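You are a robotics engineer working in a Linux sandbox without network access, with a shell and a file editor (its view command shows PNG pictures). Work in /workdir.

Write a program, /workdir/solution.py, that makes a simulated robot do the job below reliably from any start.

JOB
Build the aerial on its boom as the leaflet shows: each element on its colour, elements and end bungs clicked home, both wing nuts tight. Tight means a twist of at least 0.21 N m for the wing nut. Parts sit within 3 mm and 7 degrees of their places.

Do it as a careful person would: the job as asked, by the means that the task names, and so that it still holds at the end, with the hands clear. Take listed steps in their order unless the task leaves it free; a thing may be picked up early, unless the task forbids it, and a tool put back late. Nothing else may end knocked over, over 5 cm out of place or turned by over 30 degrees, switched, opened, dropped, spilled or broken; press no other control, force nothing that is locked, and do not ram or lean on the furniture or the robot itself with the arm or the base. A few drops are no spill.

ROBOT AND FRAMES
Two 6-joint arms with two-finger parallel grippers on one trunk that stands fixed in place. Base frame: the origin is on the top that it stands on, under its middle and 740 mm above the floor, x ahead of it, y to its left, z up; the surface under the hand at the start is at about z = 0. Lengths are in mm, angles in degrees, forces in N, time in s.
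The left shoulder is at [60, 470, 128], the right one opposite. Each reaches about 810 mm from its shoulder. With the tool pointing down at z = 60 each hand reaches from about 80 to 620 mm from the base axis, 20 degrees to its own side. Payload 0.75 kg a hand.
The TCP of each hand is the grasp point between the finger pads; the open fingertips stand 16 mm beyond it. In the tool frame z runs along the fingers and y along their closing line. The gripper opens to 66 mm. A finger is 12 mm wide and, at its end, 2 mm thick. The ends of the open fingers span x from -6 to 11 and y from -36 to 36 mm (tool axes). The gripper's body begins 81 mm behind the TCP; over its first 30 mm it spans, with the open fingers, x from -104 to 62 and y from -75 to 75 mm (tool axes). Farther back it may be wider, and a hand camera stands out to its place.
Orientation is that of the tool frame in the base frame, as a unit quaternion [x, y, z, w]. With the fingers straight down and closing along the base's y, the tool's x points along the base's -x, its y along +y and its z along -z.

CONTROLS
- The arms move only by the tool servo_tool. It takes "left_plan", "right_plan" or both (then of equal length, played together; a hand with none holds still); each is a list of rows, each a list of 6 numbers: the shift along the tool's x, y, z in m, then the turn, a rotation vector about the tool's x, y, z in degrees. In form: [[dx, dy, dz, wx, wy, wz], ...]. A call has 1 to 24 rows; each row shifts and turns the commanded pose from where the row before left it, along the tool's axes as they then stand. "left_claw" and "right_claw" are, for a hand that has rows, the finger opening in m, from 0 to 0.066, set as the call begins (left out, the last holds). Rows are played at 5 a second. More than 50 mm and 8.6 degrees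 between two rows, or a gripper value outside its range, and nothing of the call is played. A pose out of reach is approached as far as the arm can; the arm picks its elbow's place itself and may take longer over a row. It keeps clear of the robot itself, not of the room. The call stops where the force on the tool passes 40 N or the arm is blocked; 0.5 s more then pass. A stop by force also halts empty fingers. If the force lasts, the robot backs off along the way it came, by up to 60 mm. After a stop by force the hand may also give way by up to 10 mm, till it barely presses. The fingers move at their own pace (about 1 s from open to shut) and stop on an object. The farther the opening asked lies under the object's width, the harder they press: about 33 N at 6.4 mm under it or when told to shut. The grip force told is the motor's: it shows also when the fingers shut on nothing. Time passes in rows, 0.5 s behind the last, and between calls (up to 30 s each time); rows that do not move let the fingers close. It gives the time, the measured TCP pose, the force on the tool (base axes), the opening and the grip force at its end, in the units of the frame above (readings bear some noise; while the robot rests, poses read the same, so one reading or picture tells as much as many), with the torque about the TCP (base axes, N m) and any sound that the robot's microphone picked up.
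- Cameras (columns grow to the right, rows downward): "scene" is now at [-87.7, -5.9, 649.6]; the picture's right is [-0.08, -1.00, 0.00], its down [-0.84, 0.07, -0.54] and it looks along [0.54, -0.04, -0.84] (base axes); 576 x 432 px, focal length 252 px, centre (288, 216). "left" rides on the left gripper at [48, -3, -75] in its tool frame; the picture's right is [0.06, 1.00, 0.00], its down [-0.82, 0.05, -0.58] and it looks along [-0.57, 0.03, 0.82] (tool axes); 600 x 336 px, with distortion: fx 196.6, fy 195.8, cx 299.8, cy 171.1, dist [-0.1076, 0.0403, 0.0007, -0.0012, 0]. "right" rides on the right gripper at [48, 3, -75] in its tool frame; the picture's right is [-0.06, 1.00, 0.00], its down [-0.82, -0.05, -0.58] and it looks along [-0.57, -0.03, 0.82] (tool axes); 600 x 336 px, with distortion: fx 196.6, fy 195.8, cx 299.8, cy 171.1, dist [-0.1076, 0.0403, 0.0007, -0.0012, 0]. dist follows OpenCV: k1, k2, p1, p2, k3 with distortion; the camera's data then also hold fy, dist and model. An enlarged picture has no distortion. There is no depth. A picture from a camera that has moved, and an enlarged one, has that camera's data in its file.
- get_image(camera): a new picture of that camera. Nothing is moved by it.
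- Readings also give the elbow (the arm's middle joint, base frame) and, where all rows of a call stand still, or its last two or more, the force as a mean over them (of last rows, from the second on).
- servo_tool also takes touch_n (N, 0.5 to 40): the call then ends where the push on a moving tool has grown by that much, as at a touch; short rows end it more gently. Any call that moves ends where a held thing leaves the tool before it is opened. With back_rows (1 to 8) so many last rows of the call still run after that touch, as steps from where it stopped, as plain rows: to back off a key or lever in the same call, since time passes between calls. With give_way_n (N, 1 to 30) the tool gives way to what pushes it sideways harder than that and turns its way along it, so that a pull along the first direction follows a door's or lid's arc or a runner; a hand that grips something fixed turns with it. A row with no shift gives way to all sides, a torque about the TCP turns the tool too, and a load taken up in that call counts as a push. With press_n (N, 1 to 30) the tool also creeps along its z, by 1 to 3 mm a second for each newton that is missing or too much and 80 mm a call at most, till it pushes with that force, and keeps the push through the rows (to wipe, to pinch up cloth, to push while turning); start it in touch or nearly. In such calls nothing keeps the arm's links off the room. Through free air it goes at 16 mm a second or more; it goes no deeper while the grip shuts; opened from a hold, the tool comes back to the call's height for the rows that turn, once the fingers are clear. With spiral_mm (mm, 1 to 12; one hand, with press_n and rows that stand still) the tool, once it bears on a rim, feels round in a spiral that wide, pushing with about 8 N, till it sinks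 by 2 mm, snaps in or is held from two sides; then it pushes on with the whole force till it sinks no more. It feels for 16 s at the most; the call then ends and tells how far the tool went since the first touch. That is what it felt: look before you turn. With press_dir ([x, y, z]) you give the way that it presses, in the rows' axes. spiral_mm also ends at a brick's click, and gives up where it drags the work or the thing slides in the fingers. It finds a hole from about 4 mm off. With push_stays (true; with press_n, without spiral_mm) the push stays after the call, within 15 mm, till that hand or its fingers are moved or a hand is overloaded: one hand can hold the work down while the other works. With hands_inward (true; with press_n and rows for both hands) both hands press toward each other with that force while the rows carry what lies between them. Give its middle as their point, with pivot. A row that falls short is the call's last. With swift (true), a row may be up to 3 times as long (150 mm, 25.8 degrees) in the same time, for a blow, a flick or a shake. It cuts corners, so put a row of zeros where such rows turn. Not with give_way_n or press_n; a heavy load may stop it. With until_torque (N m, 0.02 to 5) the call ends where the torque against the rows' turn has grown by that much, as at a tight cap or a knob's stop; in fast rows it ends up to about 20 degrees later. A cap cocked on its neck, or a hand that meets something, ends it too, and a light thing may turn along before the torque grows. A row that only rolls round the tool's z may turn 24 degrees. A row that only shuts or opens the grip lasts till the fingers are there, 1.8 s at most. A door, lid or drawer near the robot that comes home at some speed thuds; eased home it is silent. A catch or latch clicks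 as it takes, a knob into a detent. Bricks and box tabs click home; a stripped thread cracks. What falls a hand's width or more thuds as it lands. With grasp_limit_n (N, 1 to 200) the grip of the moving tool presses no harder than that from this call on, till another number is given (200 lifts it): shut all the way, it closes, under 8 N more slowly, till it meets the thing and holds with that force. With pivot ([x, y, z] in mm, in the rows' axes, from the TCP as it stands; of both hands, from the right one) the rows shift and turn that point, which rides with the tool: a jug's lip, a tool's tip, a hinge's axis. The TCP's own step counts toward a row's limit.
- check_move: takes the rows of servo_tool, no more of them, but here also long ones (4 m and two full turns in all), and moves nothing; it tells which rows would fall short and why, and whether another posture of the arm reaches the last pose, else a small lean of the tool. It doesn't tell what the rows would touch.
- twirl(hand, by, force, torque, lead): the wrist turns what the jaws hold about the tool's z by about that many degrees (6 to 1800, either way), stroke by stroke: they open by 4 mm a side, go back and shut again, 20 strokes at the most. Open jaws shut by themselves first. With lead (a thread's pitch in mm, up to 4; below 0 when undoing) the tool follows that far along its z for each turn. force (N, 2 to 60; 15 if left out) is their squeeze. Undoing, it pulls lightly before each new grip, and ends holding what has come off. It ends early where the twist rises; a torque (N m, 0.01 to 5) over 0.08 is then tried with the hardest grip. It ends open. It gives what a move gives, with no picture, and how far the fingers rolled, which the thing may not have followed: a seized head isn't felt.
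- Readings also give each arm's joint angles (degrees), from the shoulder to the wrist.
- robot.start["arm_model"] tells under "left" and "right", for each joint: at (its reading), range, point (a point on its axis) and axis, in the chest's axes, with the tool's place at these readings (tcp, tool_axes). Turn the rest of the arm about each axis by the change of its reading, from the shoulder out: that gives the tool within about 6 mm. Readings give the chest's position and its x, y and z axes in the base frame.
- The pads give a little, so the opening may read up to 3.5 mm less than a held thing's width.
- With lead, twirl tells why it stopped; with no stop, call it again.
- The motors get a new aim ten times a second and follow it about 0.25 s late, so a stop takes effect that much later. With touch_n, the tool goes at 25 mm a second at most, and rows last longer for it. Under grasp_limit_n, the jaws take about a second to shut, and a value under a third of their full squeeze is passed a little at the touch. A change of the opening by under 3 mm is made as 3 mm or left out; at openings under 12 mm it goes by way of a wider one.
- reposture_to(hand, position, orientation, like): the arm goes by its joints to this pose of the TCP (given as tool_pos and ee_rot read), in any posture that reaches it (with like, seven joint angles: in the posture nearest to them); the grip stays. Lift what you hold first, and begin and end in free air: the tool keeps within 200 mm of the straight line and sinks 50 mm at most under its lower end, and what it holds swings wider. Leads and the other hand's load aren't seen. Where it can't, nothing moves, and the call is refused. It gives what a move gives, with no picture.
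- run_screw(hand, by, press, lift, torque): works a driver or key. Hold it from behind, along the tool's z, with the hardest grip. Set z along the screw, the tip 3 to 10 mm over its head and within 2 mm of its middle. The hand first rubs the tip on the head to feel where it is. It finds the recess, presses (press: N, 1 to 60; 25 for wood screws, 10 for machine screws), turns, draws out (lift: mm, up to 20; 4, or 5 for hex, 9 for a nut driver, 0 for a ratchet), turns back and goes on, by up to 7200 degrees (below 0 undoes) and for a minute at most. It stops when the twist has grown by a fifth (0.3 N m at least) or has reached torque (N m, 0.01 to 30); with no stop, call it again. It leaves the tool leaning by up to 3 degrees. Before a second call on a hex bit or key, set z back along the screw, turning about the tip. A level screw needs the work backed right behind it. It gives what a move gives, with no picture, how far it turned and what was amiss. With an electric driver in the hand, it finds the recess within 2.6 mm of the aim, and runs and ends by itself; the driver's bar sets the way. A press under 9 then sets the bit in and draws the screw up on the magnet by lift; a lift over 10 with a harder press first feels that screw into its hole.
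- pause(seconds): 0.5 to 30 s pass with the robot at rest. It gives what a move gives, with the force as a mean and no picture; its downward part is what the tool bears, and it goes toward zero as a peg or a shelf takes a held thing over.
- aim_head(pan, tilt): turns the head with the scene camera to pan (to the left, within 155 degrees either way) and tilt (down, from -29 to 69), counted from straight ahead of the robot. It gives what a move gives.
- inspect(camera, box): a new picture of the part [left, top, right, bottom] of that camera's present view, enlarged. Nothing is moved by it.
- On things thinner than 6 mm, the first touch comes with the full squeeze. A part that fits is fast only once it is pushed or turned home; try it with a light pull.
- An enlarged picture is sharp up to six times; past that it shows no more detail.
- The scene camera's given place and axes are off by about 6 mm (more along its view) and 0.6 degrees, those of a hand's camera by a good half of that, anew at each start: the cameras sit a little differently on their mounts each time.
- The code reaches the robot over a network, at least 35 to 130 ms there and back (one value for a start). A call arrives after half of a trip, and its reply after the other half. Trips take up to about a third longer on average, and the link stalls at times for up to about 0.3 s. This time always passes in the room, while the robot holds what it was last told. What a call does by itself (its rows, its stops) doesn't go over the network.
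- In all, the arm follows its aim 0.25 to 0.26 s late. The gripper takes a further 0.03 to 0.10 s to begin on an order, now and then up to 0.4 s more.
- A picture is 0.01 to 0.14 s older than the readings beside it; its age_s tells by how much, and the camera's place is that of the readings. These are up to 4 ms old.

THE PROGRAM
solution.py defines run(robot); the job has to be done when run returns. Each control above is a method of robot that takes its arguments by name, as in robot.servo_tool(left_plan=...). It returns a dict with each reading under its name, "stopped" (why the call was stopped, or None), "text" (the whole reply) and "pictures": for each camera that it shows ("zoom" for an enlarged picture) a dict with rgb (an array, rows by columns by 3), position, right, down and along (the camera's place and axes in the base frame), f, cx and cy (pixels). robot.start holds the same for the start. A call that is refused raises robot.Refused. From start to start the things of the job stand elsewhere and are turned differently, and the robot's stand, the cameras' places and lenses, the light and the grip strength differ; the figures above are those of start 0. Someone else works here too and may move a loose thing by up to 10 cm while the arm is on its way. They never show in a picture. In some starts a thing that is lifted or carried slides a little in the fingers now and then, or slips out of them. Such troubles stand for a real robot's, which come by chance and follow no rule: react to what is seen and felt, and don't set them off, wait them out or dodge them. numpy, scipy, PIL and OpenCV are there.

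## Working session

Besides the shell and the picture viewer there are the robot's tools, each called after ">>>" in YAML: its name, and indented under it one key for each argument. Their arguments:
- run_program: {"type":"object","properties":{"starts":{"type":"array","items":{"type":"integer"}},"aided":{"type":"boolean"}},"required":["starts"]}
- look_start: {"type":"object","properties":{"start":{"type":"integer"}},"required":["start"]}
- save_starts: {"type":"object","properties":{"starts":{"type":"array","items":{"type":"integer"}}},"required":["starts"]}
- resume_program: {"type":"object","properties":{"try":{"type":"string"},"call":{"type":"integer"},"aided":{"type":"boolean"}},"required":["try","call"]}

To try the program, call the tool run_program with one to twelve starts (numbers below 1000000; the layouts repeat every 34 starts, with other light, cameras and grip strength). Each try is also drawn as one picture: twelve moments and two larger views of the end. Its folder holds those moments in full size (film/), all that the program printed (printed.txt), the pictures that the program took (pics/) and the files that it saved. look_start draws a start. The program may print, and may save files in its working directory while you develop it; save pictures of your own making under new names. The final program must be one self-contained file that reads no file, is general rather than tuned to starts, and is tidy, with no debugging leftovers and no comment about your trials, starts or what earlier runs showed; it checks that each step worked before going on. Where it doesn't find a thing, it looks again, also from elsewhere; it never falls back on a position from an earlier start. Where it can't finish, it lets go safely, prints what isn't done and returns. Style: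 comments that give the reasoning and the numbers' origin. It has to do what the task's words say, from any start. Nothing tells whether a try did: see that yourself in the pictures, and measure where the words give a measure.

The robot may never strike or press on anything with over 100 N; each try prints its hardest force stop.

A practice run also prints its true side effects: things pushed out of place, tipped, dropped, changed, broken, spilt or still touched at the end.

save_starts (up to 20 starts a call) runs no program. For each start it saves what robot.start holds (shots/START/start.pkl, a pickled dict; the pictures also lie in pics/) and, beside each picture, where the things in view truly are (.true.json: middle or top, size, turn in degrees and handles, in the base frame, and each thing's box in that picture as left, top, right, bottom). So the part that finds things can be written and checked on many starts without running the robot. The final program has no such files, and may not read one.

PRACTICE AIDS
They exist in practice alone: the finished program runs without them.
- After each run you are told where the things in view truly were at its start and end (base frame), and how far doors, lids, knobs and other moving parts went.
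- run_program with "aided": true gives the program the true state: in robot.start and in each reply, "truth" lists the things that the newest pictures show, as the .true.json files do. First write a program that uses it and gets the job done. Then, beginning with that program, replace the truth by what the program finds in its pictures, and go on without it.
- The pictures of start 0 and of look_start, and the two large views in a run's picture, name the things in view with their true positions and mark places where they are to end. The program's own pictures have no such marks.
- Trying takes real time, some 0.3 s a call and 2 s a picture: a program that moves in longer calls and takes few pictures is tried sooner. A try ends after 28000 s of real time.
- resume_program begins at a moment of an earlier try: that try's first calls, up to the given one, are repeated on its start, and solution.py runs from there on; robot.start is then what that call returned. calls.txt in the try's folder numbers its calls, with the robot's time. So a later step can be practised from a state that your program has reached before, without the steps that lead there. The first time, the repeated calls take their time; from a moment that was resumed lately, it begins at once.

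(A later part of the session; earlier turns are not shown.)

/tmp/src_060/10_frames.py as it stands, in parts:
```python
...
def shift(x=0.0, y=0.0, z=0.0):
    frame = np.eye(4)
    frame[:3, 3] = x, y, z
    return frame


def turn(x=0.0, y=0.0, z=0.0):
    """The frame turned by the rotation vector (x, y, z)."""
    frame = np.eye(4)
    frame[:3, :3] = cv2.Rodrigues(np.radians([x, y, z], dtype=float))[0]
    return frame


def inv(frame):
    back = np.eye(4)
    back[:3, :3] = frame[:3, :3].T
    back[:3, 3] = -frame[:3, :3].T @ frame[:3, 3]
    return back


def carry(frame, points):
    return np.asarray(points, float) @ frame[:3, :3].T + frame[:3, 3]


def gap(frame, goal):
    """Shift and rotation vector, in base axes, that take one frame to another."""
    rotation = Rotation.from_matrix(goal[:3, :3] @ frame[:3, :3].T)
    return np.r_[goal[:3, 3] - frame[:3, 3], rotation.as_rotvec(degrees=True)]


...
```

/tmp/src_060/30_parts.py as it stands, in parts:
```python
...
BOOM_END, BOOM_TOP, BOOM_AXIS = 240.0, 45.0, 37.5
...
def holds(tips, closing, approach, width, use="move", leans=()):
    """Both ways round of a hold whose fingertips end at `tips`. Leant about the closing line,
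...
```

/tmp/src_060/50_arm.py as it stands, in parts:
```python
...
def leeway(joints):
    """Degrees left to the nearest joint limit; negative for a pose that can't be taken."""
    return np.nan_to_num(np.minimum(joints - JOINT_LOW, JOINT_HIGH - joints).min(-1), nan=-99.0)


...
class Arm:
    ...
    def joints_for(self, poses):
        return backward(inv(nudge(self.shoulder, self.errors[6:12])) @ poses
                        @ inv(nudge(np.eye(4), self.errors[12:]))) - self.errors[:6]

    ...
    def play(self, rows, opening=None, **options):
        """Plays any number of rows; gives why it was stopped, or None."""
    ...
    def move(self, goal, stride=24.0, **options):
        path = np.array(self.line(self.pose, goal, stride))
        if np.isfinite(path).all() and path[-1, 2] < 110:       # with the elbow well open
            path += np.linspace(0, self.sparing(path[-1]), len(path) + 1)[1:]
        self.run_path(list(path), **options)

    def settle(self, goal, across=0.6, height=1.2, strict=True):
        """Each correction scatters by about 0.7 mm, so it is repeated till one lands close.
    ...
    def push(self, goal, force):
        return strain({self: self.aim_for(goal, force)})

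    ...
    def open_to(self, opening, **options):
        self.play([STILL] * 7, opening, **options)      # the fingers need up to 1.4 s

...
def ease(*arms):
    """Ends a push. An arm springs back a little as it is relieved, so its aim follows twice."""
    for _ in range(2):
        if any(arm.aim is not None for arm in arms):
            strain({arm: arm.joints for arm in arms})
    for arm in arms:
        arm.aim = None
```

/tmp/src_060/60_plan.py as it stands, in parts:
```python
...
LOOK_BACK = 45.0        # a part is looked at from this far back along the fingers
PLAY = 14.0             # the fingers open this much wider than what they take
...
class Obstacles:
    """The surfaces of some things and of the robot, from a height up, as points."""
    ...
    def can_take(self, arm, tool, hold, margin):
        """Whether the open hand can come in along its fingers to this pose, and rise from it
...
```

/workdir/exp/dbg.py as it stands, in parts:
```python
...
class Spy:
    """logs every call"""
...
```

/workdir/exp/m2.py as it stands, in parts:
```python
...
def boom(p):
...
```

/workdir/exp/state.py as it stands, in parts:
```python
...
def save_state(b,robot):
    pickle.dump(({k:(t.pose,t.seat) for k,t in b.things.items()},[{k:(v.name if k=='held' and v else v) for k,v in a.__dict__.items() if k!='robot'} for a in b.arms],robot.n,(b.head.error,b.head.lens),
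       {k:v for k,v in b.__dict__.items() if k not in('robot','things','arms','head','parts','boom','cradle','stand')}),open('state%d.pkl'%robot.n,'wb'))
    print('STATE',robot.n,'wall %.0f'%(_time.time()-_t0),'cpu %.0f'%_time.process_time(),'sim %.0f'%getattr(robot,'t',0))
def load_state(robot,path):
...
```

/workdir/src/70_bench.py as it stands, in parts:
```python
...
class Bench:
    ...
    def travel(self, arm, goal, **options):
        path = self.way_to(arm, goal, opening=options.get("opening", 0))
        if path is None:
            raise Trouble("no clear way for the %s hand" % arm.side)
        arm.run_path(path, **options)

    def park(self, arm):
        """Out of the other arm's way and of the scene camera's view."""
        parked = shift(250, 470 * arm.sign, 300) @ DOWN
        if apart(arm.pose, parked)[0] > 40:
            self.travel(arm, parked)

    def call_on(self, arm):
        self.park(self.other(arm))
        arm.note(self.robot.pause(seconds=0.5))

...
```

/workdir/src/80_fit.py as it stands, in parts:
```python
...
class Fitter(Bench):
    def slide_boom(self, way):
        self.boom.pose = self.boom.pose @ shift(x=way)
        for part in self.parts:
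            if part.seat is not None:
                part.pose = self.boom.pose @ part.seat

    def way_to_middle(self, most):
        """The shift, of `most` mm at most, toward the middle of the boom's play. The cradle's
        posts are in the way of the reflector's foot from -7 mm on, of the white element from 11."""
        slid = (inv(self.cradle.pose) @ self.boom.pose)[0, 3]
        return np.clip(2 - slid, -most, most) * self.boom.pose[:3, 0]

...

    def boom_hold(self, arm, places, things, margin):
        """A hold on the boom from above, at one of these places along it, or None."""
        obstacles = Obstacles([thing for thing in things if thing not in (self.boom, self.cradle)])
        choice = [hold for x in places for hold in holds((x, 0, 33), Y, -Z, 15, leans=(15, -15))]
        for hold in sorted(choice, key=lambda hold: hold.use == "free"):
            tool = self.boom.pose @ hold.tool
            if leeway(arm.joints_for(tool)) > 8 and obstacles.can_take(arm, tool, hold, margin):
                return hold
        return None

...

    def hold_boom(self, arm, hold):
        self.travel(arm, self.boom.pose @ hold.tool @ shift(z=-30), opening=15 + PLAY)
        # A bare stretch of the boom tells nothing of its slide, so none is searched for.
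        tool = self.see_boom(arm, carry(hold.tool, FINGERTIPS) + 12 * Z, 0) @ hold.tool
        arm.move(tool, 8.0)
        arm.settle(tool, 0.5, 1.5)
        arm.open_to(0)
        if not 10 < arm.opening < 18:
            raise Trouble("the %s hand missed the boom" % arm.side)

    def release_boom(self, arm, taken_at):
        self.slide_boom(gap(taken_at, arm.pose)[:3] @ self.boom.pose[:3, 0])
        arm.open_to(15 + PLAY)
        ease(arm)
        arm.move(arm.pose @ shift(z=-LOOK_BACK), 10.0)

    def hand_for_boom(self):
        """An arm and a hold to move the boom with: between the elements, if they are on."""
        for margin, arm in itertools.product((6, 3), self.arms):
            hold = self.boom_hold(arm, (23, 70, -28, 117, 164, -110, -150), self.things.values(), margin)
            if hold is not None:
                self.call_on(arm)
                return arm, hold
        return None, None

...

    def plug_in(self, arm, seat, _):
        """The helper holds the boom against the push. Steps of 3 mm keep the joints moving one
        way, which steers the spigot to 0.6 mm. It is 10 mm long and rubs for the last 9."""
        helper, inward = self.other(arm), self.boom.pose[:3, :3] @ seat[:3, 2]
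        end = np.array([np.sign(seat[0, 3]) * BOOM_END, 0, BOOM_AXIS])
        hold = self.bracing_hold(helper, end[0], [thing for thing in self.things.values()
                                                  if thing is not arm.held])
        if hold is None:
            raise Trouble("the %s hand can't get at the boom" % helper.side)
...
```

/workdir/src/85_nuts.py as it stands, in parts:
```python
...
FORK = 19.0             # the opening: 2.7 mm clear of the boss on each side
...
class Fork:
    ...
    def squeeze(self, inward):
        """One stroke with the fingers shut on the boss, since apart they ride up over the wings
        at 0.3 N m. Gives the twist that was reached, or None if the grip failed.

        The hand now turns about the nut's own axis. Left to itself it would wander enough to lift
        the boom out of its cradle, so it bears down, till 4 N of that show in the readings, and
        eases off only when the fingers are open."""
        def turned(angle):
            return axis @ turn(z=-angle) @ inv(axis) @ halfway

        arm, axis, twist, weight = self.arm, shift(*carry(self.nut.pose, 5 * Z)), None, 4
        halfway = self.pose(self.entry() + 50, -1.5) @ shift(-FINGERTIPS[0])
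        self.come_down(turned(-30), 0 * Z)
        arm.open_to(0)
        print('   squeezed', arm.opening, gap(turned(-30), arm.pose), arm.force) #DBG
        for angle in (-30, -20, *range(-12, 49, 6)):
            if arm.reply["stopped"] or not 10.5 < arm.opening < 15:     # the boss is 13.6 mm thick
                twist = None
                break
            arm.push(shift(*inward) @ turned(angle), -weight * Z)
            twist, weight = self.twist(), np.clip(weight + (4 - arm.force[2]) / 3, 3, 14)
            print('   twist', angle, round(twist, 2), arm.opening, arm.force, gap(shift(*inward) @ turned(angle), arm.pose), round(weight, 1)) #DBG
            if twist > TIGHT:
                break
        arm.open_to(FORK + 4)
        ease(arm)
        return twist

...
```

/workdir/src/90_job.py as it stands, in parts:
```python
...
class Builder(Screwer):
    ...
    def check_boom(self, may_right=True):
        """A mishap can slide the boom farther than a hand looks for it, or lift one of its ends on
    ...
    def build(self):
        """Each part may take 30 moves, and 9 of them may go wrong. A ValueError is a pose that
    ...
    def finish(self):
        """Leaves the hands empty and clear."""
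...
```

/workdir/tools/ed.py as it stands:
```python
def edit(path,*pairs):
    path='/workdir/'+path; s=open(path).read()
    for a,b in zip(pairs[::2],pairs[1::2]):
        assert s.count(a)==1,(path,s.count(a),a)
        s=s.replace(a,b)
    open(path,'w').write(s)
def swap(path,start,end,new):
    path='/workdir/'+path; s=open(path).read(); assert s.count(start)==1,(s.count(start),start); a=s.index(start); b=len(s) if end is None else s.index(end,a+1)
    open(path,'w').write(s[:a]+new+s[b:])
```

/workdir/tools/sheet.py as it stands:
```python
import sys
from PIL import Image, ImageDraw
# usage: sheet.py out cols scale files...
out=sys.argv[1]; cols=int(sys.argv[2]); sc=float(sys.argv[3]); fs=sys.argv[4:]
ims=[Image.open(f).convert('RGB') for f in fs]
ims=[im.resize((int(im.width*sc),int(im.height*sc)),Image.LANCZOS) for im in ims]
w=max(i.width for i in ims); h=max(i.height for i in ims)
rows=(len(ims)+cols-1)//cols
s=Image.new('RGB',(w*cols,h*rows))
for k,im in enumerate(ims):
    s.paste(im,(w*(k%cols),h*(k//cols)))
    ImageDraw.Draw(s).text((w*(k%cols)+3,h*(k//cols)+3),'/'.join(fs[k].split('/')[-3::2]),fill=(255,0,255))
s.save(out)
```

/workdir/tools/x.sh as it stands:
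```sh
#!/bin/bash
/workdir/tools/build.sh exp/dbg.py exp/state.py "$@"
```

```bash
cd /workdir; python3 tools/sheet.py /tmp/s.png 2 1.3 runs/062_start86/v002.jpg runs/062_start86/v003.jpg runs/062_start86/v004.jpg runs/062_start86/v001.jpg; cut -c1-200 runs/062_start86/log.txt | sed -n 1,48p
```

```text
#1146 [1716] pause {'seconds': 0.5} | 
#1147 [1717] pause {'seconds': 0.5} | 
#1148 [1721] servo_tool {'right_claw': 0.029, 'right_plan': 24} t=2090 p=[377.3 -97.2  89.5] q=[ 48.6  31.6   0.   70.6   2.5  81.2 135.6] F=[-3.2 -2.9 -0.3] T=[-0.04  0.07 -0.03] w=29.1 g=0 | 
#1149 [1722] servo_tool {'right_claw': 0.029, 'right_plan': 4} t=2091 p=[379.3 -95.3  75. ] q=[ 48.6  32.8   0.   71.4   2.4  79.  135.7] F=[-1.3 -1.9 -1.2] T=[ 0.06 -0.04 -0.02] w=29.1 g=0 | 
#1150 [1723] inspect {'camera': 'right', 'box': [175, 53, 423, 192]} | 
#1151 [1725] servo_tool {'right_plan': 6} t=2094 p=[380.9 -91.3  50.2] q=[ 48.6  34.5   0.   73.4   2.9  74.4 135.7] F=[2.  2.3 0.4] T=[-0.03  0.01  0.01] w=29.1 g=0 | 
#1152 [1726] servo_tool {'right_plan': 4} t=2095 p=[379.5 -93.1  50.2] q=[ 48.6  34.5   0.   73.4   2.9  75.1 135.7] F=[-0.7 -0.9 -1. ] T=[ 0.05 -0.08  0.02] w=29.1 g=0 | 
#1153 [1727] servo_tool {'right_plan': 4} t=2096 p=[380.5 -91.8  53.2] q=[ 48.6  34.5   0.   72.8   2.9  75.5 135.7] F=[-0.1 -0.6  0.5] T=[-0.02  0.06  0.03] w=29.1 g=0 | 
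#1154 [1732] servo_tool {'right_claw': 0.0, 'right_plan': 7} t=2099 p=[380.6 -91.9  53.2] q=[ 48.6  34.5   0.   72.8   2.8  75.5 135.8] F=[-0.99 -1.23 -0.1 ] T=[ 0.14  0.03 -0.01] w=13.9 g=33 | 
#1155 [1736] servo_tool {'right_plan': 6} t=2101 p=[379.5 -93.2  53.5] q=[ 47.8  32.6   0.   76.2   5.   71.9 134.1] F=[ 0.9  0.8 -2.5] T=[-0.14 -0.06 -0.06] w=13.9 g=33 | 
#1156 [1740] servo_tool {'right_plan': 5} t=2102 p=[380.  -94.9  55.3] q=[ 47.5  32.5   0.   76.    5.4  72.5 133.8] F=[ 4.   3.  -4.1] T=[-0.26  0.01  0.03] w=13.9 g=33 | 
#1157 [1743] servo_tool {'right_plan': 4} t=2104 p=[379.3 -93.2  62.6] q=[ 47.7  31.4   0.   76.3   5.2  72.1 134. ] F=[ 1.5 -0.4 -5. ] T=[-0.07 -0.06  0.07] w=13.9 g=32 | 
#1158 [1747] servo_tool {'right_plan': 6} t=2106 p=[374.  -93.6  63. ] q=[ 48.1  31.3   0.   76.4   5.2  73.1 132.4] F=[ 3.1  1.2 -3.3] T=[ 0.19  0.   -0.03] w=13.9 g=33 | 
#1159 [1750] servo_tool {'right_plan': 4} t=2107 p=[372.2 -92.7  61.7] q=[ 48.2  31.3   0.   76.7   5.5  72.8 131.7] F=[ 2.3  1.8 -4.2] T=[ 0.03 -0.12  0.  ] w=13.9 g=33 | 
#1160 [1753] servo_tool {'right_plan': 5} t=2109 p=[371.9 -92.9  59.4] q=[ 48.4  31.3   0.   77.2   5.2  72.1 132. ] F=[ 1.8 -0.3 -3.4] T=[ 0.18 -0.06  0.  ] w=13.9 g=32 | 
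#1161 [1755] servo_tool {'right_claw': 0.03, 'right_plan': 7} t=2111 p=[370.1 -91.4  59.9] q=[ 48.7  31.2   0.   77.3   5.1  72.1 132.3] F=[ 2.04  2.03 -1.17] T=[0.02 0.03 0.  ] w=29.9 g=0 | 
#1162 [1757] servo_tool {'right_plan': 9} t=2113 p=[369.9 -94.7 111.3] q=[ 48.3  27.8   0.   72.8   5.3  79.8 132.3] F=[ 2.1  3.2 -0.9] T=[-0.04  0.02  0.  ] w=29.9 g=0 | 
#1163 [1760] servo_tool {'right_plan': 24} t=2119 p=[ 246.6 -468.8  302.6] q=[ -4.3 -29.6   0.  103.4   4.6 107.8  -6.3] F=[3.1 0.5 2.5] T=[ 0.04 -0.08  0.01] w=29.9 g=0 | 
#1164 [1761] servo_tool {'right_plan': 3} t=2120 p=[ 246.6 -469.2  302.4] q=[ -4.5 -29.7   0.  103.5   4.6 107.7  -6.5] F=[ 0.9 -0.6  0.9] T=[0.04 0.07 0.03] w=29.9 g=0 | 
#1165 [1761] inspect {'camera': 'scene', 'box': [194, 128, 371, 260]} | 
#1166 [1772] pause {'seconds': 0.5} | 
#1167 [1775] servo_tool {'right_claw': 0.029, 'right_plan': 24} t=2134 p=[ 399.9 -104.9  166.1] q=[ 45.9  32.2   0.   54.9   3.   96.  122.6] F=[-2.  -3.6 -0.8] T=[-0.02  0.1   0.01] w=29.9 g=0 | 
#1168 [1776] servo_tool {'right_claw': 0.029, 'right_plan': 9} t=2136 p=[373.1 -45.3  75.6] q=[ 52.6  40.8   0.   57.1   2.6  85.1 139.4] F=[1.1 1.5 0.5] T=[ 0.02 -0.01 -0.01] w=29.9 g=0 | 
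#1169 [1778] servo_tool {'right_plan': 6} t=2138 p=[374.3 -44.9  51.8] q=[ 52.5  40.7   0.   61.8   2.9  78.9 139.6] F=[-1.4 -3.3  0.2] T=[ 0.04 -0.06  0.02] w=29.9 g=0 | 
#1170 [1782] servo_tool {'right_claw': 0.0, 'right_plan': 7} t=2140 p=[373.1 -44.8  51.8] q=[ 52.6  40.8   0.   61.8   2.9  79.2 139.3] F=[-2.49 -3.23 -0.12] T=[ 0.09 -0.03  0.17] w=14.1 g=33 | 
#1171 [1787] servo_tool {'right_plan': 7} t=2143 p=[377.4 -43.5  51.9] q=[ 52.2  42.3   0.   59.    3.2  81.1 138.8] F=[-0.6  1.8  6.5] T=[-0.28  0.18  0.07] w=13.9 g=33 | 
#1172 [1791] servo_tool {'right_plan': 7} t=2145 p=[377.6 -43.5  51.9] q=[ 52.2  42.2   0.   59.2   3.1  80.9 139. ] F=[-2.27  2.08 13.14] T=[-0.67  0.21  0.08] w=13.9 g=34 | 
#1173 [1795] servo_tool {'right_plan': 6} t=2146 p=[377.9 -43.4  52. ] q=[ 52.2  42.2   0.   59.2   3.1  80.9 139. ] F=[-8.61 -1.59  8.79] T=[-0.58  0.2   0.03] w=13.9 g=33 | 
#1174 [1801] servo_tool {'right_plan': 8} t=2149 p=[378.  -43.6  51.8] q=[ 52.1  42.3   0.   59.    3.2  81.1 139. ] F=[ 1.11  0.54 12.63] T=[-0.55  0.09  0.09] w=13.9 g=33 | 
#1175 [1805] servo_tool {'right_plan': 6} t=2150 p=[378.2 -43.5  51.8] q=[ 52.1  42.3   0.   59.    3.2  81.  139. ] F=[-3.49  0.41 12.2 ] T=[-0.56  0.19  0.06] w=13.9 g=33 | 
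#1176 [1808] servo_tool {'right_claw': 0.029, 'right_plan': 7} t=2153 p=[382.6 -47.1  44.8] q=[ 51.6  42.9   0.   59.3   2.9  80.5 139.4] F=[0.05 0.83 2.47] T=[-0.03  0.09  0.03] w=28.9 g=0 | 
#1177 [1810] servo_tool {'right_plan': 6} t=2155 p=[384.7 -47.6  44.3] q=[ 51.4  43.    0.   59.2   2.9  80.3 139.4] F=[-1.19 -0.51  0.23] T=[-0.03  0.06 -0.01] w=29.0 g=0 | 
#1178 [1813] servo_tool {'right_plan': 4} t=2156 p=[385.8 -47.   44.2] q=[ 51.3  43.    0.   59.2   2.9  79.9 139.5] F=[-0.87  1.11  0.99] T=[-0.05  0.02  0.03] w=29.1 g=0 | 
#1179 [1818] servo_tool {'right_plan': 8} t=2158 p=[387.1 -50.1  72.4] q=[ 51.1  43.    0.   53.8   2.6  87.1 139.9] F=[-0.6  0.9 -4.9] T=[ 0.1  -0.17 -0.04] w=28.9 g=0 | 
#1180 [1822] servo_tool {'right_plan': 24} t=2164 p=[ 306.1 -439.8  301.5] q=[  3.1 -18.7   0.   95.3   5.1 104.7  15.2] F=[2.9 0.5 2.3] T=[-0.03 -0.05 -0.03] w=28.9 g=0 | 
#1181 [1823] servo_tool {'right_plan': 8} t=2166 p=[ 248.6 -473.3  303.2] q=[ -6.4 -29.3   0.  103.2   5.4 107.6  -8.4] F=[ 0.7 -0.4  1.5] T=[ 0.03 -0.02  0.  ] w=28.9 g=0 | 
#1182 [1824] inspect {'camera': 'scene', 'box': [195, 128, 372, 260]} | 
#1183 [1831] pause {'seconds': 0.5} | 
#1184 [1834] servo_tool {'right_claw': 0.029, 'right_plan': 24} t=2177 p=[ 404.2 -106.3  166.1] q=[ 45.5  32.7   0.   54.    2.8  96.4 121.9] F=[-5.2 -3.8 -1.7] T=[ 0.   -0.05 -0.03] w=28.9 g=0 | 
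#1185 [1835] servo_tool {'right_claw': 0.029, 'right_plan': 9} t=2179 p=[378.8 -45.8  75. ] q=[ 52.1  41.8   0.   55.4   2.5  86.  139. ] F=[-2.4 -1.9  0.2] T=[-0.02 -0.04  0.01] w=28.9 g=0 | 
#1186 [1836] inspect {'camera': 'right', 'box': [178, 53, 426, 192]} | 
#1187 [1837] pause {'seconds': 0.5} | 
#1188 [1838] pause {'seconds': 0.5} | 
#1189 [1840] servo_tool {'right_claw': 0.037, 'right_plan': 7} t=2184 p=[378.8 -45.6  75.5] q=[ 52.1  41.8   0.   55.2   2.5  86.2 139. ] F=[-1.96 -2.36 -0.44] T=[ 0.02 -0.1   0.  ] w=36.9 g=0 | 
#1190 [1841] servo_tool {'right_plan': 7} t=2186 p=[378.5 -45.2 102.1] q=[ 52.2  41.9   0.   50.    2.5  91.9 139.2] F=[1.8 2.6 0.6] T=[-0.04  0.06  0.02] w=36.9 g=0 | 
#1191 [1844] servo_tool {'right_plan': 24} t=2192 p=[ 293.3 -443.2  301.5] q=[  3.1 -20.4   0.   96.8   4.2 106.   11.2] F=[2.9 0.3 1.4] T=[-0.03 -0.1  -0.03] w=36.9 g=0 | 
#1192 [1846] servo_tool {'right_plan': 7} t=2194 p=[ 249.8 -467.6  301.2] q=[ -3.6 -28.8   0.  103.2   4.2 107.7  -5.9] F=[1.  0.3 1.6] T=[ 0.    0.02 -0.01] w=36.9 g=0 | 
```

View /tmp/s.png

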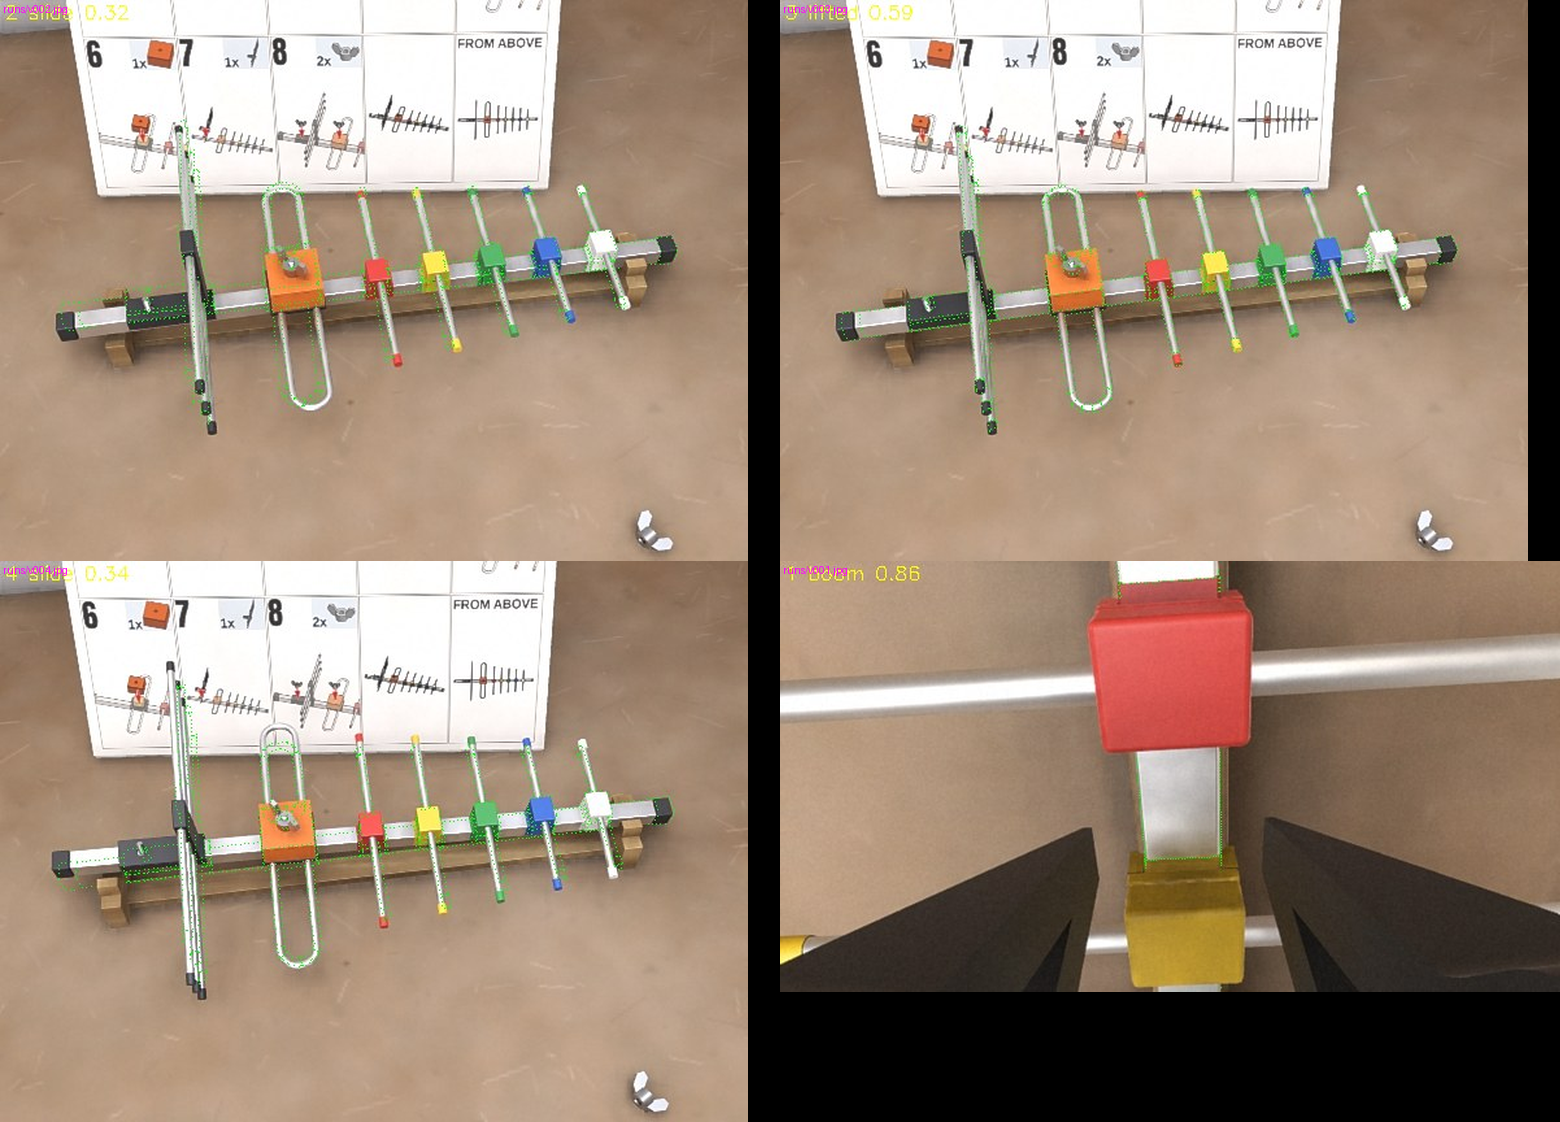

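```bash
cd /workdir; cat > /tmp/e.py <<'E'
import sys; sys.path.insert(0,'/workdir/tools')
from ed import *
swap('src/80_fit.py','    def boom_hold(self, arm, places, things, margin):','    def hold_boom','''    def boom_hold(self, arm, places, things, margin, height=33):
        """A hold on the boom from above, at one of these places along it, or None."""
        obstacles = Obstacles([thing for thing in things if thing not in (self.boom, self.cradle)])
        choice = [hold for x in places for hold in holds((x, 0, height), Y, -Z, 15, leans=(15, -15))]
        for hold in sorted(choice, key=lambda hold: hold.use == "free"):
            tool = self.boom.pose @ hold.tool
            if leeway(arm.joints_for(tool)) > 8 and obstacles.can_take(arm, tool, hold, margin):
                return hold
        return None

    def bracing_hold(self, arm, busy, things):
        """One that is well away from the other hand's work at x = `busy`."""
        places = -np.sign(busy) * np.array([120, 150, 95, 30, 0, 180, -30])
        return self.boom_hold(arm, places, things, 6)

''')
swap('src/80_fit.py','    def hand_for_boom(self):','    def plug_in','''    def hand_for_boom(self, places, **options):
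        """An arm, called on, and its hold at one of these places; None twice if there is none."""
        for margin, arm in itertools.product((6, 3), self.arms):
            hold = self.boom_hold(arm, places, self.things.values(), margin, **options)
            if hold is not None:
                self.call_on(arm)
                return arm, hold
        return None, None

    def centre_boom(self):
        """Slides the boom back if it has come within 3 mm of either end of its play. It is taken
        midway between the parts, which may be on by now."""
        if np.linalg.norm(self.way_to_middle(40)) < 6:
            return
        arm, hold = self.hand_for_boom((117, 70, 23, 164, -28, -110, -150))
        if hold is not None:
            self.hold_boom(arm, hold)
            taken_at = arm.pose
            arm.move(shift(*self.way_to_middle(40)) @ taken_at, 2.0)
            print('  centred', self.way_to_middle(40), gap(taken_at, arm.pose), arm.force) #DBG
            self.release_boom(arm, taken_at)
            self.park(arm)

    def right_boom(self, pose):
        """Puts back a boom that lies like this, with one end on a post of its cradle. Just over the
        posts the fingers close round that end, without gripping it, and sway till it drops."""
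        lying = inv(self.boom.pose) @ pose
        end = max((225, -225), key=lambda x: abs(carry(lying, (x, 0, BOOM_AXIS))[1]))
        self.slide_boom(lying[0, 3])
        arm, hold = self.hand_for_boom([end], height=BOOM_TOP + 2)
        if hold is not None:
            tool = self.boom.pose @ hold.tool
            self.travel(arm, tool @ shift(z=-35), opening=60)
            arm.move(tool, 8.0)
            arm.settle(tool, 1.0, 1.2)
            arm.open_to(18)
            for sway in (3, -3, 0):
                arm.move(tool @ shift(y=sway), 1.0)
                print('  righting', end, sway, arm.opening, gap(tool, arm.pose), arm.force) #DBG
            arm.open_to(40)
            arm.move(tool @ shift(z=-35), 8.0)
            self.park(arm)

''')
edit('src/80_fit.py','''        arm.open_to(15 + PLAY)
        ease(arm)
        arm.move(arm.pose @ shift(z=-LOOK_BACK), 10.0)
''','''        arm.open_to(15 + PLAY)
        arm.move(arm.pose @ shift(z=-LOOK_BACK), 10.0)
''')
edit('src/85_nuts.py','''        arm.open_to(FORK + 4)
        ease(arm)
''','''        arm.push(arm.pose, (3 - weight) * Z)
        arm.open_to(FORK + 4)
        ease(arm)
''','''        the boom out of its cradle, so it bears down, till 4 N of that show in the readings, and
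        eases off only when the fingers are open."""
''','''        the boom out of its cradle, so it bears down till 4 N of that show in the readings. About
        1 N of it stays till the fingers are open."""
''')
E
python3 /tmp/e.py
cat > exp/e61.py <<'E'

def run(robot):
    robot = Spy(robot)
    b = load_state(robot, '/workdir/runs/061_start86/state1145.pkl')
    b.things['first nut'].done = True
    try:
        for end, side, dx in ((216, 1, 0), (216, -1, 7), (-216, 1, -4), (-216, -1, 0)):
            print('MISPLACE', end, side, dx)
            arm, hold = b.hand_for_boom((23, 70) if end > 0 else (70, 117))
            b.hold_boom(arm, hold)
            goal = b.boom.pose @ shift(end + dx, 0, BOOM_AXIS) @ turn(z=2.4 * side) @ shift(-end, 0, -BOOM_AXIS)
            tilt = shift(end, 0, BOOM_AXIS) @ turn(y=np.degrees(12 / end)) @ shift(-end, 0, -BOOM_AXIS)
            arm.move(b.boom.pose @ tilt @ hold.tool, 3.0)
            arm.settle(b.boom.pose @ tilt @ hold.tool, 2, 2, strict=False)
            arm.move(goal @ tilt @ hold.tool, 3.0)
            arm.settle(goal @ tilt @ hold.tool, 1.5, 2, strict=False)
            arm.move(shift(z=-4) @ goal @ tilt @ hold.tool, 3.0)
            arm.open_to(30); arm.move(arm.pose @ shift(z=-50), 10.0); b.park(arm)
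            b.check_boom()
            b.centre_boom()
        b.build()
    except Trouble as t:
        print('Stopped', t)
    b.finish()
    save_state(b, robot)
E
tools/x.sh exp/e61.py
```

```text
2709 solution.py
```

>>> resume_program:
  try: "061_start86"
  call: 1144

```text
start 86: the program ran to its end; ended at 2942 s after 426 calls; force stops 0; side effects: none; picture: runs/063_start86/film.png
truly, at the start (base frame, mm): 
truly, at the end (base frame, mm): loop dipole middle [379.0, 5.0, 45.0], turned 90.0 degrees; orange rain cover middle [378.0, 5.0, 60.0], turned 90.0 degrees; three-rod reflector middle [379.0, 105.0, 78.0], turned -90.0 degrees; red element middle [378.0, -62.0, 48.0], turned 90.0 degrees; yellow element middle [378.0, -109.0, 48.0], turned -90.0 degrees; green element middle [378.0, -156.0, 48.0], turned -90.0 degrees; blue element middle [378.0, -203.0, 48.0], turned 90.0 degrees; white element middle [378.0, -250.0, 48.0], turned 90.0 degrees; wing nut middle [379.0, 121.0, 57.0], turned 42.0 degrees; wing nut middle [378.0, 6.0, 80.0], turned 38.0 degrees; black end bung middle [379.0, 181.0, 37.0], turned 80.0 degrees; black end bung middle [378.0, -304.0, 37.0], turned 11.0 degrees; electric cross screwdriver middle [368.0, 819.0, 159.0], turned 0.0 degrees; way bar (green end pushed in: it drives in; red: o middle [368.0, 814.0, 108.0], slid to 5.0 (shut -5.0, open 5.0); electric cross screwdriver shaft middle [368.0, 820.0, 55.0], turned to -0.0 degrees (shut 0.0, open 360.0); tool block middle [368.0, 820.0, 35.0], turned 0.0 degrees
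truly, parts that move: way bar (green end pushed in: it drives in; red: o slides from -5 (shut) to 5 (open) mm: 5 at the start, 5 to 5 on the way, 5 at the end; electric cross screwdriver shaft turns from 0 (shut) to 360 (open) degrees: -0 at the start, -0 to -0 on the way, -0 at the end
.46   53.5 ] yaw 28 [0. 0.]
  stroke 160.0 False [-1.47 -0.46  0.  ] [-0.07 -0.14  0.05 -0.33 -0.46 -0.01]
[v40]  nut [0.7] [-183.27    0.19   53.04] yaw 25 [0. 0.]
  stroke 160.0 False [-0.2  -0.47  0.  ] [-0.35  0.31 -0.45  0.08 -0.07 -0.12]
[v41]  nut [0.72] [-182.6     0.82   52.37] yaw 26 [0. 0.]
  stroke 160.0 False [-0.84 -0.35  0.  ] [-0.18  1.17  1.08 -0.5  -0.78  0.09]
[v42]  nut [0.73] [-183.68    0.33   51.99] yaw 26 [0. 0.]
  stroke 160.0 False [-0.35 -0.45  0.  ] [ 0.75 -0.31  1.29  0.06 -0.19 -0.17]
[v43]  nut [0.73] [-183.06    0.12   51.95] yaw 25 [0. 0.]
  stroke 159.0 False [-0.14 -0.42  0.  ] [ 0.55  0.    1.53  0.07 -0.24 -0.2 ]
[v44]  nut [0.7] [-182.91    0.53   52.04] yaw 27 [0. 0.]
  stroke 160.0 False [-0.54 -0.36  0.  ] [-0.55  0.95 -0.75  0.17 -0.36 -0.27]
[v45]  nut [0.72] [-183.31    1.06   51.36] yaw 27 [0. 0.]
  stroke 160.0 False [-1.07 -0.38  0.  ] [-0.83  0.08  0.15  0.51  0.28 -0.39]
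[v46]  nut [0.71] [-183.16    0.7    50.81] yaw 26 [0. 0.]
  stroke 160.0 False [-0.71 -0.37  0.  ] [-0.85  0.3  -0.22  0.26  0.24 -0.16]
[v47]  nut [0.7] [-182.95    1.28   50.72] yaw 27 [0. 0.]
  stroke 99.0 True [-1.28 -0.33  0.  ] [-0.95 -0.42  0.95 -0.05  0.08 -0.11]
[v48]  nut [0.67] [-184.72    0.92   50.5 ] yaw -89 [ 0. -0.]
   squeezed 8.0 [-1.08  1.34  1.26 -0.06 -0.09  0.  ] [-4.49  4.64  6.31]
[v49]  nut [0.7] [-180.49    0.48   50.37] yaw -89 [0.01 0.  ]
   squeezed 11.8 [-0.32 -0.27  0.18  0.07 -0.07 -0.25] [-1.    1.24  2.55]
   twist -30 0.04 11.8 [ 0.36 -1.74  7.68] [-0.11 -0.18 -0.03 -0.09 -0.04 -0.27] 3.0
   twist -20 0.09 11.7 [-1.94  0.44  2.44] [-2.58  0.47  0.28 -0.28  0.11  0.65] 3.5
   twist -12 0.15 11.8 [-3.14  2.39  4.31] [-2.96  0.64  0.42 -0.15  0.08  1.12] 3.4
   twist -6 0.16 12.0 [-3.55  2.56  4.72] [-2.69  0.94  0.26  0.02  0.2   1.02] 3.2
   twist 0 0.19 12.1 [-3.45  1.7   3.72] [-2.3   0.68  0.11 -0.12  0.46  1.29] 3.3
   twist 6 0.23 12.2 [-4.1   1.89  4.95] [-1.87  0.97  0.06 -0.08  0.42  1.35] 3.0
   twist 12 0.29 12.3 [-3.    2.31  3.61] [-1.41  1.2   0.01 -0.05  0.4   1.59] 3.1
   twist 18 0.31 12.4 [-2.69  0.83  4.18] [-1.22  1.06 -0.05 -0.16  0.24  1.83] 3.1
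   twist 24 0.36 12.5 [-1.71  1.14  2.92] [-0.98  1.07 -0.19 -0.1   0.14  2.12] 3.4
   twist 30 0.4 12.5 [-2.86  1.38  3.28] [-0.4   1.1  -0.11  0.14  0.28  2.3 ] 3.7
   twist 36 0.41 12.7 [-3.83  3.17  4.77] [ 0.03  1.37 -0.33  0.38  0.4   2.5 ] 3.4
[v50]  nut [0.66] [-183.02   -0.19   50.42] yaw 41 [0. 0.]
STATE 1571 wall 1041 cpu 75 sim 2942
```

```bash
cd /workdir; sed -n 1,62p runs/063_start86/printed.txt | cut -c1-170
```

```text
MISPLACE 216 1 0
  aerial 0.75 [-0.86  0.1   0.12] [-0.1  -0.15 -0.1 ]
[v1]  boom 0.85 [-0.86  0.19  0.02] [-0.12 -0.14 -0.05]
[v2]  slide 0.36 [-0.56 -2.19 -0.27  0.01  0.01 -0.01] -1.1
[v3]  lifted 0.57 [[-214.4, 0.2, 37.7], [217.2, -13.9, 49.3]] [-1.55 -0.02 -1.87]
  righting 225 3 18.3 [ 1.86  0.04  0.18  0.24 -0.34 -0.07] [0.9 0.  0.4]
  righting 225 -3 18.3 [-1.68 -0.39 -0.33 -0.34  0.36  0.  ] [-0.9  0.3 -0.1]
  righting 225 0 18.3 [-0.79 -0.5   0.29 -0.18  0.2  -0.  ] [0.6 0.1 0.5]
[v4]  slide 0.58 [ 0.32  0.45  0.17  0.01 -0.    0.  ] 1.3
MISPLACE 216 -1 7
  aerial 0.74 [0.01 0.58 0.13] [-0.08 -0.07  0.08]
[v5]  boom 0.85 [ 0.04  0.69 -0.  ] [-0.09 -0.07  0.16]
[v6]  slide 0.31 [ 0.67 -6.7   0.6  -0.   -0.01 -0.02] 1.4
[v7]  lifted 0.55 [[-207.3, 18.4, 52.4], [224.0, -0.2, 36.6]] [ 2.09  0.02 -2.47]
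  righting -225 3 18.4 [ 2.22  0.31 -0.23 -0.14  0.06  0.07] [-0.8  0.8  0.9]
  righting -225 -3 18.4 [-1.93 -1.18  0.11  0.52  0.19  0.15] [-0.6  2.   0.2]
  righting -225 0 18.4 [-0.85 -0.29  0.19  0.03  0.54 -0.5 ] [ 0.2 -1.  -0.2]
[v8]  slide 0.57 [-0.09 -1.03 -0.15  0.01 -0.   -0.02] 8.3
  aerial 0.52 [ 0.8  -0.09  0.22] [ 0.04 -0.04  0.01]
[v9]  boom 0.85 [ 1.69 -0.03  0.31] [ 0.01 -0.03  0.01]
  centred [-0.02  8.02 -0.  ] [ 0.78  4.27  0.19 -0.65  0.29  0.09] [-1.7 -2.9  2. ]
MISPLACE -216 1 -4
  aerial 0.73 [-0.04  0.74  0.28] [-0.08 -0.22  0.09]
[v10]  boom 0.87 [-0.03  0.82  0.25] [-0.1  -0.22  0.13]
[v11]  slide 0.3 [ 0.66  7.26  0.47 -0.01 -0.01 -0.  ] 5.7
[v12]  lifted 0.54 [[-220.9, 3.1, 34.8], [210.6, 19.9, 48.6]] [-1.83 -0.02  2.23]
  righting 225 3 17.7 [ 2.66 -0.26 -0.75  0.22 -0.17  0.01] [0.3 0.9 0.5]
  righting 225 -3 17.6 [-2.01 -0.05 -2.3  -0.17  0.21  0.02] [1.7 0.8 1.6]
  righting 225 0 17.7 [-2.1  -0.31 -1.66 -0.11  0.45 -0.16] [-0.5 -0.5 -0.4]
[v13]  slide 0.57 [-0.02  1.17 -0.03 -0.   -0.   -0.02] 1.8
MISPLACE -216 -1 0
  aerial 0.75 [-0.9   0.17  0.15] [-0.09 -0.16  0.07]
[v14]  boom 0.87 [-0.87  0.25  0.05] [-0.1  -0.16  0.1 ]
[v15]  slide 0.29 [-0.11  2.02 -0.14 -0.01  0.   -0.  ] 0.9
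[v16]  lifted 0.56 [[-216.8, 0.6, 37.2], [214.7, -15.9, 48.6]] [-1.51 -0.13 -2.18]
  righting 225 3 17.6 [ 3.8   1.35 -0.11  0.69 -1.05 -0.05] [0.3 0.1 0.6]
  righting 225 -3 17.6 [-2.68  0.75  0.26 -0.32  0.35 -0.25] [-0.8  0.3 -1.4]
  righting 225 0 17.6 [-0.71  0.78  0.13 -0.07 -0.04 -0.08] [-0.4  0.3  0. ]
[v17]  slide 0.57 [ 0.32  0.61  0.15  0.   -0.   -0.01] 0.9
STATE 1281 wall 374 cpu 48 sim 2412
[v18]  slide 0.57 [ 0.31  0.62  0.15  0.   -0.   -0.01] 0.9
[v19]  on stud reflector 0.54 [-0.37  0.96 -0.77 -0.12  0.51 -0.19]
MOVE 1289 second nut right 30 move [ 140. -231.    9.] [200. -80.]
[v20]  spot second nut 0.69 [ 1.71 -0.68 -0.17  0.2   1.31 -0.02]
[v21]  spot second nut 0.79 [-0.38  0.25 -0.49 -0.22 -0.3  -0.11]
  closed 7.2 8.2 [ 0.12 -0.2   0.22 -0.07  0.1  -0.08]
[v22]  grip second nut 0.8 [-0.11  0.01 -0.18 -0.14  0.45 -0.13] 7.2
[v23]  grip second nut 0.73 [-0.25 -0.15  0.5   0.08 -0.71 -0.14] 7.2
[v24]  spot second nut 0.68 [-0.27 -0.01  1.62 -0.23  0.13 -0.48]
STATE 1307 wall 419 cpu 55 sim 2456
[v25]  slide 0.57 [ 0.32  0.61  0.14  0.   -0.   -0.01] 0.9
[v26]  on stud reflector 0.54 [-0.26  0.98 -0.89 -0.13  0.43 -0.2 ]
MOVE 1317 second nut left 0 mount [200. -80.  11.] mount
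[v27]  spot second nut 0.65 [ 0.08 -2.15  0.62  0.25 -0.2  -0.1 ]
[v28]  spot second nut 0.69 [-0.06 -0.39  0.35  0.07  0.47  0.09]
  closed 12.4 13.6 [-0.06 -0.08  0.69 -0.05 -0.11  0.13]
[v29]  grip second nut 0.66 [ 0.22 -0.07  0.7   0.15 -0.08 -0.09] 12.4
[v30]  grip second nut 0.7 [-0.3   0.07  0.43 -0.15 -0.42  0.18] 12.4
  aerial 0.85 [ 0.23  0.69 -1.42] [ 0.08  0.02 -0.17]
[v31]  boom 0.6 [ 0.39  0.67 -1.4 ] [ 0.08  0.03 -0.17]
[v32]  stud 0.61 [0.13 0.78 0.6 ]
[v33]  seat reflector 0.89 [-0.16 -0.48 -2.55 -0.21  0.06 -0.2 ]
```

```bash
cd /workdir; cat tools/build.sh; cat src/00_head.py src/10_frames.py src/20_shape.py
```

```text
#!/bin/bash
# build.sh [extra files...]: concatenates src (and the extra files) into solution.py
cd /workdir && cat src/*.py "$@" > solution.py && python3 -m py_compile solution.py && wc -l solution.py
import collections
import copy
import functools
import itertools

import cv2
import numpy as np
from scipy.spatial import ConvexHull, cKDTree
from scipy.spatial.transform import Rotation


# ---------------------------------------------------------------------------------------------
# Frames: 4 x 4 matrices, in mm and degrees
# ---------------------------------------------------------------------------------------------

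def shift(x=0.0, y=0.0, z=0.0):
    frame = np.eye(4)
    frame[:3, 3] = x, y, z
    return frame


def turn(x=0.0, y=0.0, z=0.0):
    """The frame turned by the rotation vector (x, y, z)."""
    frame = np.eye(4)
    frame[:3, :3] = cv2.Rodrigues(np.radians([x, y, z], dtype=float))[0]
    return frame


def inv(frame):
    back = np.eye(4)
    back[:3, :3] = frame[:3, :3].T
    back[:3, 3] = -frame[:3, :3].T @ frame[:3, 3]
    return back


def carry(frame, points):
    return np.asarray(points, float) @ frame[:3, :3].T + frame[:3, 3]


def gap(frame, goal):
    """Shift and rotation vector, in base axes, that take one frame to another."""
    rotation = Rotation.from_matrix(goal[:3, :3] @ frame[:3, :3].T)
    return np.r_[goal[:3, 3] - frame[:3, 3], rotation.as_rotvec(degrees=True)]


def nudge(frame, step):
    """The frame moved by a gap: turned about its own origin, then shifted."""
    moved = turn(*step[3:]) @ frame
    moved[:3, 3] = frame[:3, 3] + step[:3]
    return moved


def apart(frame, goal):
    """Distance and angle between two frames."""
    step = gap(frame, goal)
    return np.linalg.norm(step[:3]), np.linalg.norm(step[3:])


def raised(frame, height):
    return shift(z=height) @ frame


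DOWN = turn(y=180)                  # fingers straight down, closing along the base's y


# ---------------------------------------------------------------------------------------------
# Shapes: unions of convex solids, for drawing edges and for finding collisions
# ---------------------------------------------------------------------------------------------

def box(xs, ys, zs, rounding=0.0):
    """Corners of a box, each side given as (from, to) or as a width about zero."""
    spans = [np.sort(s) if np.ndim(s) else np.array([-s / 2, s / 2]) for s in (xs, ys, zs)]
    corners = np.array(list(itertools.product(*spans)), float)
    if not rounding:
        return corners
    fan = np.array([d for d in itertools.product(range(3), repeat=3) if max(d) == 2], float)
    fan = fan[(fan == 0).any(1)]
    fan = np.unique(fan / np.linalg.norm(fan, axis=1)[:, None], axis=0)
    out = np.sign(corners - corners.mean(0))
    return np.vstack([c + rounding * s * (fan - 1) for c, s in zip(corners, out)])


def ring(centre, axis, radius, count=16):
    axis = np.asarray(axis, float) / np.linalg.norm(axis)
    u = np.cross(axis, np.eye(3)[np.argmin(abs(axis))])
    u /= np.linalg.norm(u)
    angle = np.linspace(0, 2 * np.pi, count, endpoint=False)[:, None]
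    return np.asarray(centre) + radius * (np.cos(angle) * u + np.sin(angle) * np.cross(axis, u))


def rod(start, end, radius, count=16):
    axis = np.subtract(end, start)
    return np.vstack([ring(start, axis, radius, count), ring(end, axis, radius, count)])


def plate(outline, axis, span):
    """An outline in the two other axes, drawn out along `axis`."""
    return np.vstack([np.insert(np.array(outline, float), axis, s, axis=1) for s in span])


class Shape:
    """Solids are (corner points, paint); marks are closed outlines drawn on a face."""

    def __init__(self, solids, marks=()):
        self.solids = [np.asarray(points, float) for points, _ in solids]
        self.paints, self.marks = [paint for _, paint in solids], marks
        ends, normals, planes, glossy, first = [], [], [], [], 0
        for points, paint in zip(self.solids, self.paints):
            hull = ConvexHull(points)
            planes.append(np.unique(hull.equations.round(5), axis=0))
            for face, (corners, others) in enumerate(zip(hull.simplices, hull.neighbors)):
                for k, other in enumerate(others):
                    pair = hull.equations[[face, other], :3]
                    if face < other and pair[0] @ pair[1] < 0.9999:
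                        ends.append(first + np.delete(corners, k))
                        normals.append(pair)
                        glossy.append(paint == "rod")
            first += len(points)
        self.solid_edges = len(ends)
        for outline, normal in marks:
            count = len(outline)
            ends += [first + np.array([k, (k + 1) % count]) for k in range(count)]
            normals += [[normal, normal]] * count
            first += count
        self.corners = np.vstack(self.solids + [outline for outline, _ in marks])
        self.ends, self.normals = np.array(ends), np.array(normals, float)
        # Facets that meet at under 32 degrees stand for a curved face and show no edge.
        self.sharp = (self.normals[:, 0] * self.normals[:, 1]).sum(1) < 0.85
        self.sharp[self.solid_edges:] = True
        self.glossy = np.r_[glossy, np.zeros(len(ends) - len(glossy), bool)]
        self.planes = np.vstack(planes)
        self.starts = np.cumsum([0] + [len(p) for p in planes[:-1]])
        self.low, self.high = self.corners.min(0), self.corners.max(0)
        self.middle = (self.low + self.high) / 2
        self.radius = np.linalg.norm(self.high - self.middle)

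    def hides(self, points, eye, margin=-0.15):
        """Which points (own frame) lie behind the shape, grown by `margin`, seen from `eye`."""
        here = points @ self.planes[:, :3].T + self.planes[:, 3] - margin
        there = self.planes[:, :3] @ eye + self.planes[:, 3] - margin
        with np.errstate(divide="ignore", invalid="ignore"):
            crossing = here / (here - there)
        enter = np.where(here > 0, np.where(there > 0, 2.0, crossing), 0.0)
        leave = np.where((here <= 0) & (there > 0), crossing, 1.0)
        return (np.maximum.reduceat(enter, self.starts, 1)
                < np.minimum.reduceat(leave, self.starts, 1)).any(1)

    def distance(self, points):
        """A lower bound of each point's distance from the shape; below zero inside."""
        above = points @ self.planes[:, :3].T + self.planes[:, 3]
        return np.maximum.reduceat(above, self.starts, 1).min(1)

    def cloud(self, spacing):
        """Points over the whole surface, about `spacing` apart."""
        points = []
        for solid in self.solids:
            for a, b, c in solid[ConvexHull(solid).simplices]:
                count = int(np.linalg.norm([b - a, c - b, a - c], axis=1).max() / spacing) + 2
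                u, v = np.array(np.triu_indices(count + 1))[..., None] / count
                points.append(a + v * (b - a) + u * (c - b))
        points = np.vstack(points)
        return points[np.unique((points / spacing).round(), axis=0, return_index=True)[1]]

    def edge_points(self, eye, spacing):
        """Points along the outlines and creases that face `eye`: (edge number, share of it)."""
        a, b = self.corners[self.ends].transpose(1, 0, 2)
        facing = np.einsum("ijk,ik->ij", self.normals, eye - a) > 0
        shown = np.flatnonzero((facing[:, 0] != facing[:, 1]) | (facing[:, 0] & self.sharp))
        sight = (a[shown] + b[shown]) / 2 - eye
        length = np.linalg.norm(np.cross(b[shown] - a[shown], sight), axis=1)
        reach = np.r_[0, np.cumsum(length / np.linalg.norm(sight, axis=1))]
        along = np.arange(spacing / 2, reach[-1], spacing)
        k = np.searchsorted(reach, along) - 1
        return shown[k], (along - reach[k]) / (reach[k + 1] - reach[k])


def joined(pieces):
    """One shape out of several, each given with its pose."""
    return Shape([(carry(pose, solid), paint) for shape, pose in pieces
                  for solid, paint in zip(shape.solids, shape.paints)],
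                 [(carry(pose, outline), pose[:3, :3] @ normal) for shape, pose in pieces
                  for outline, normal in shape.marks])
```

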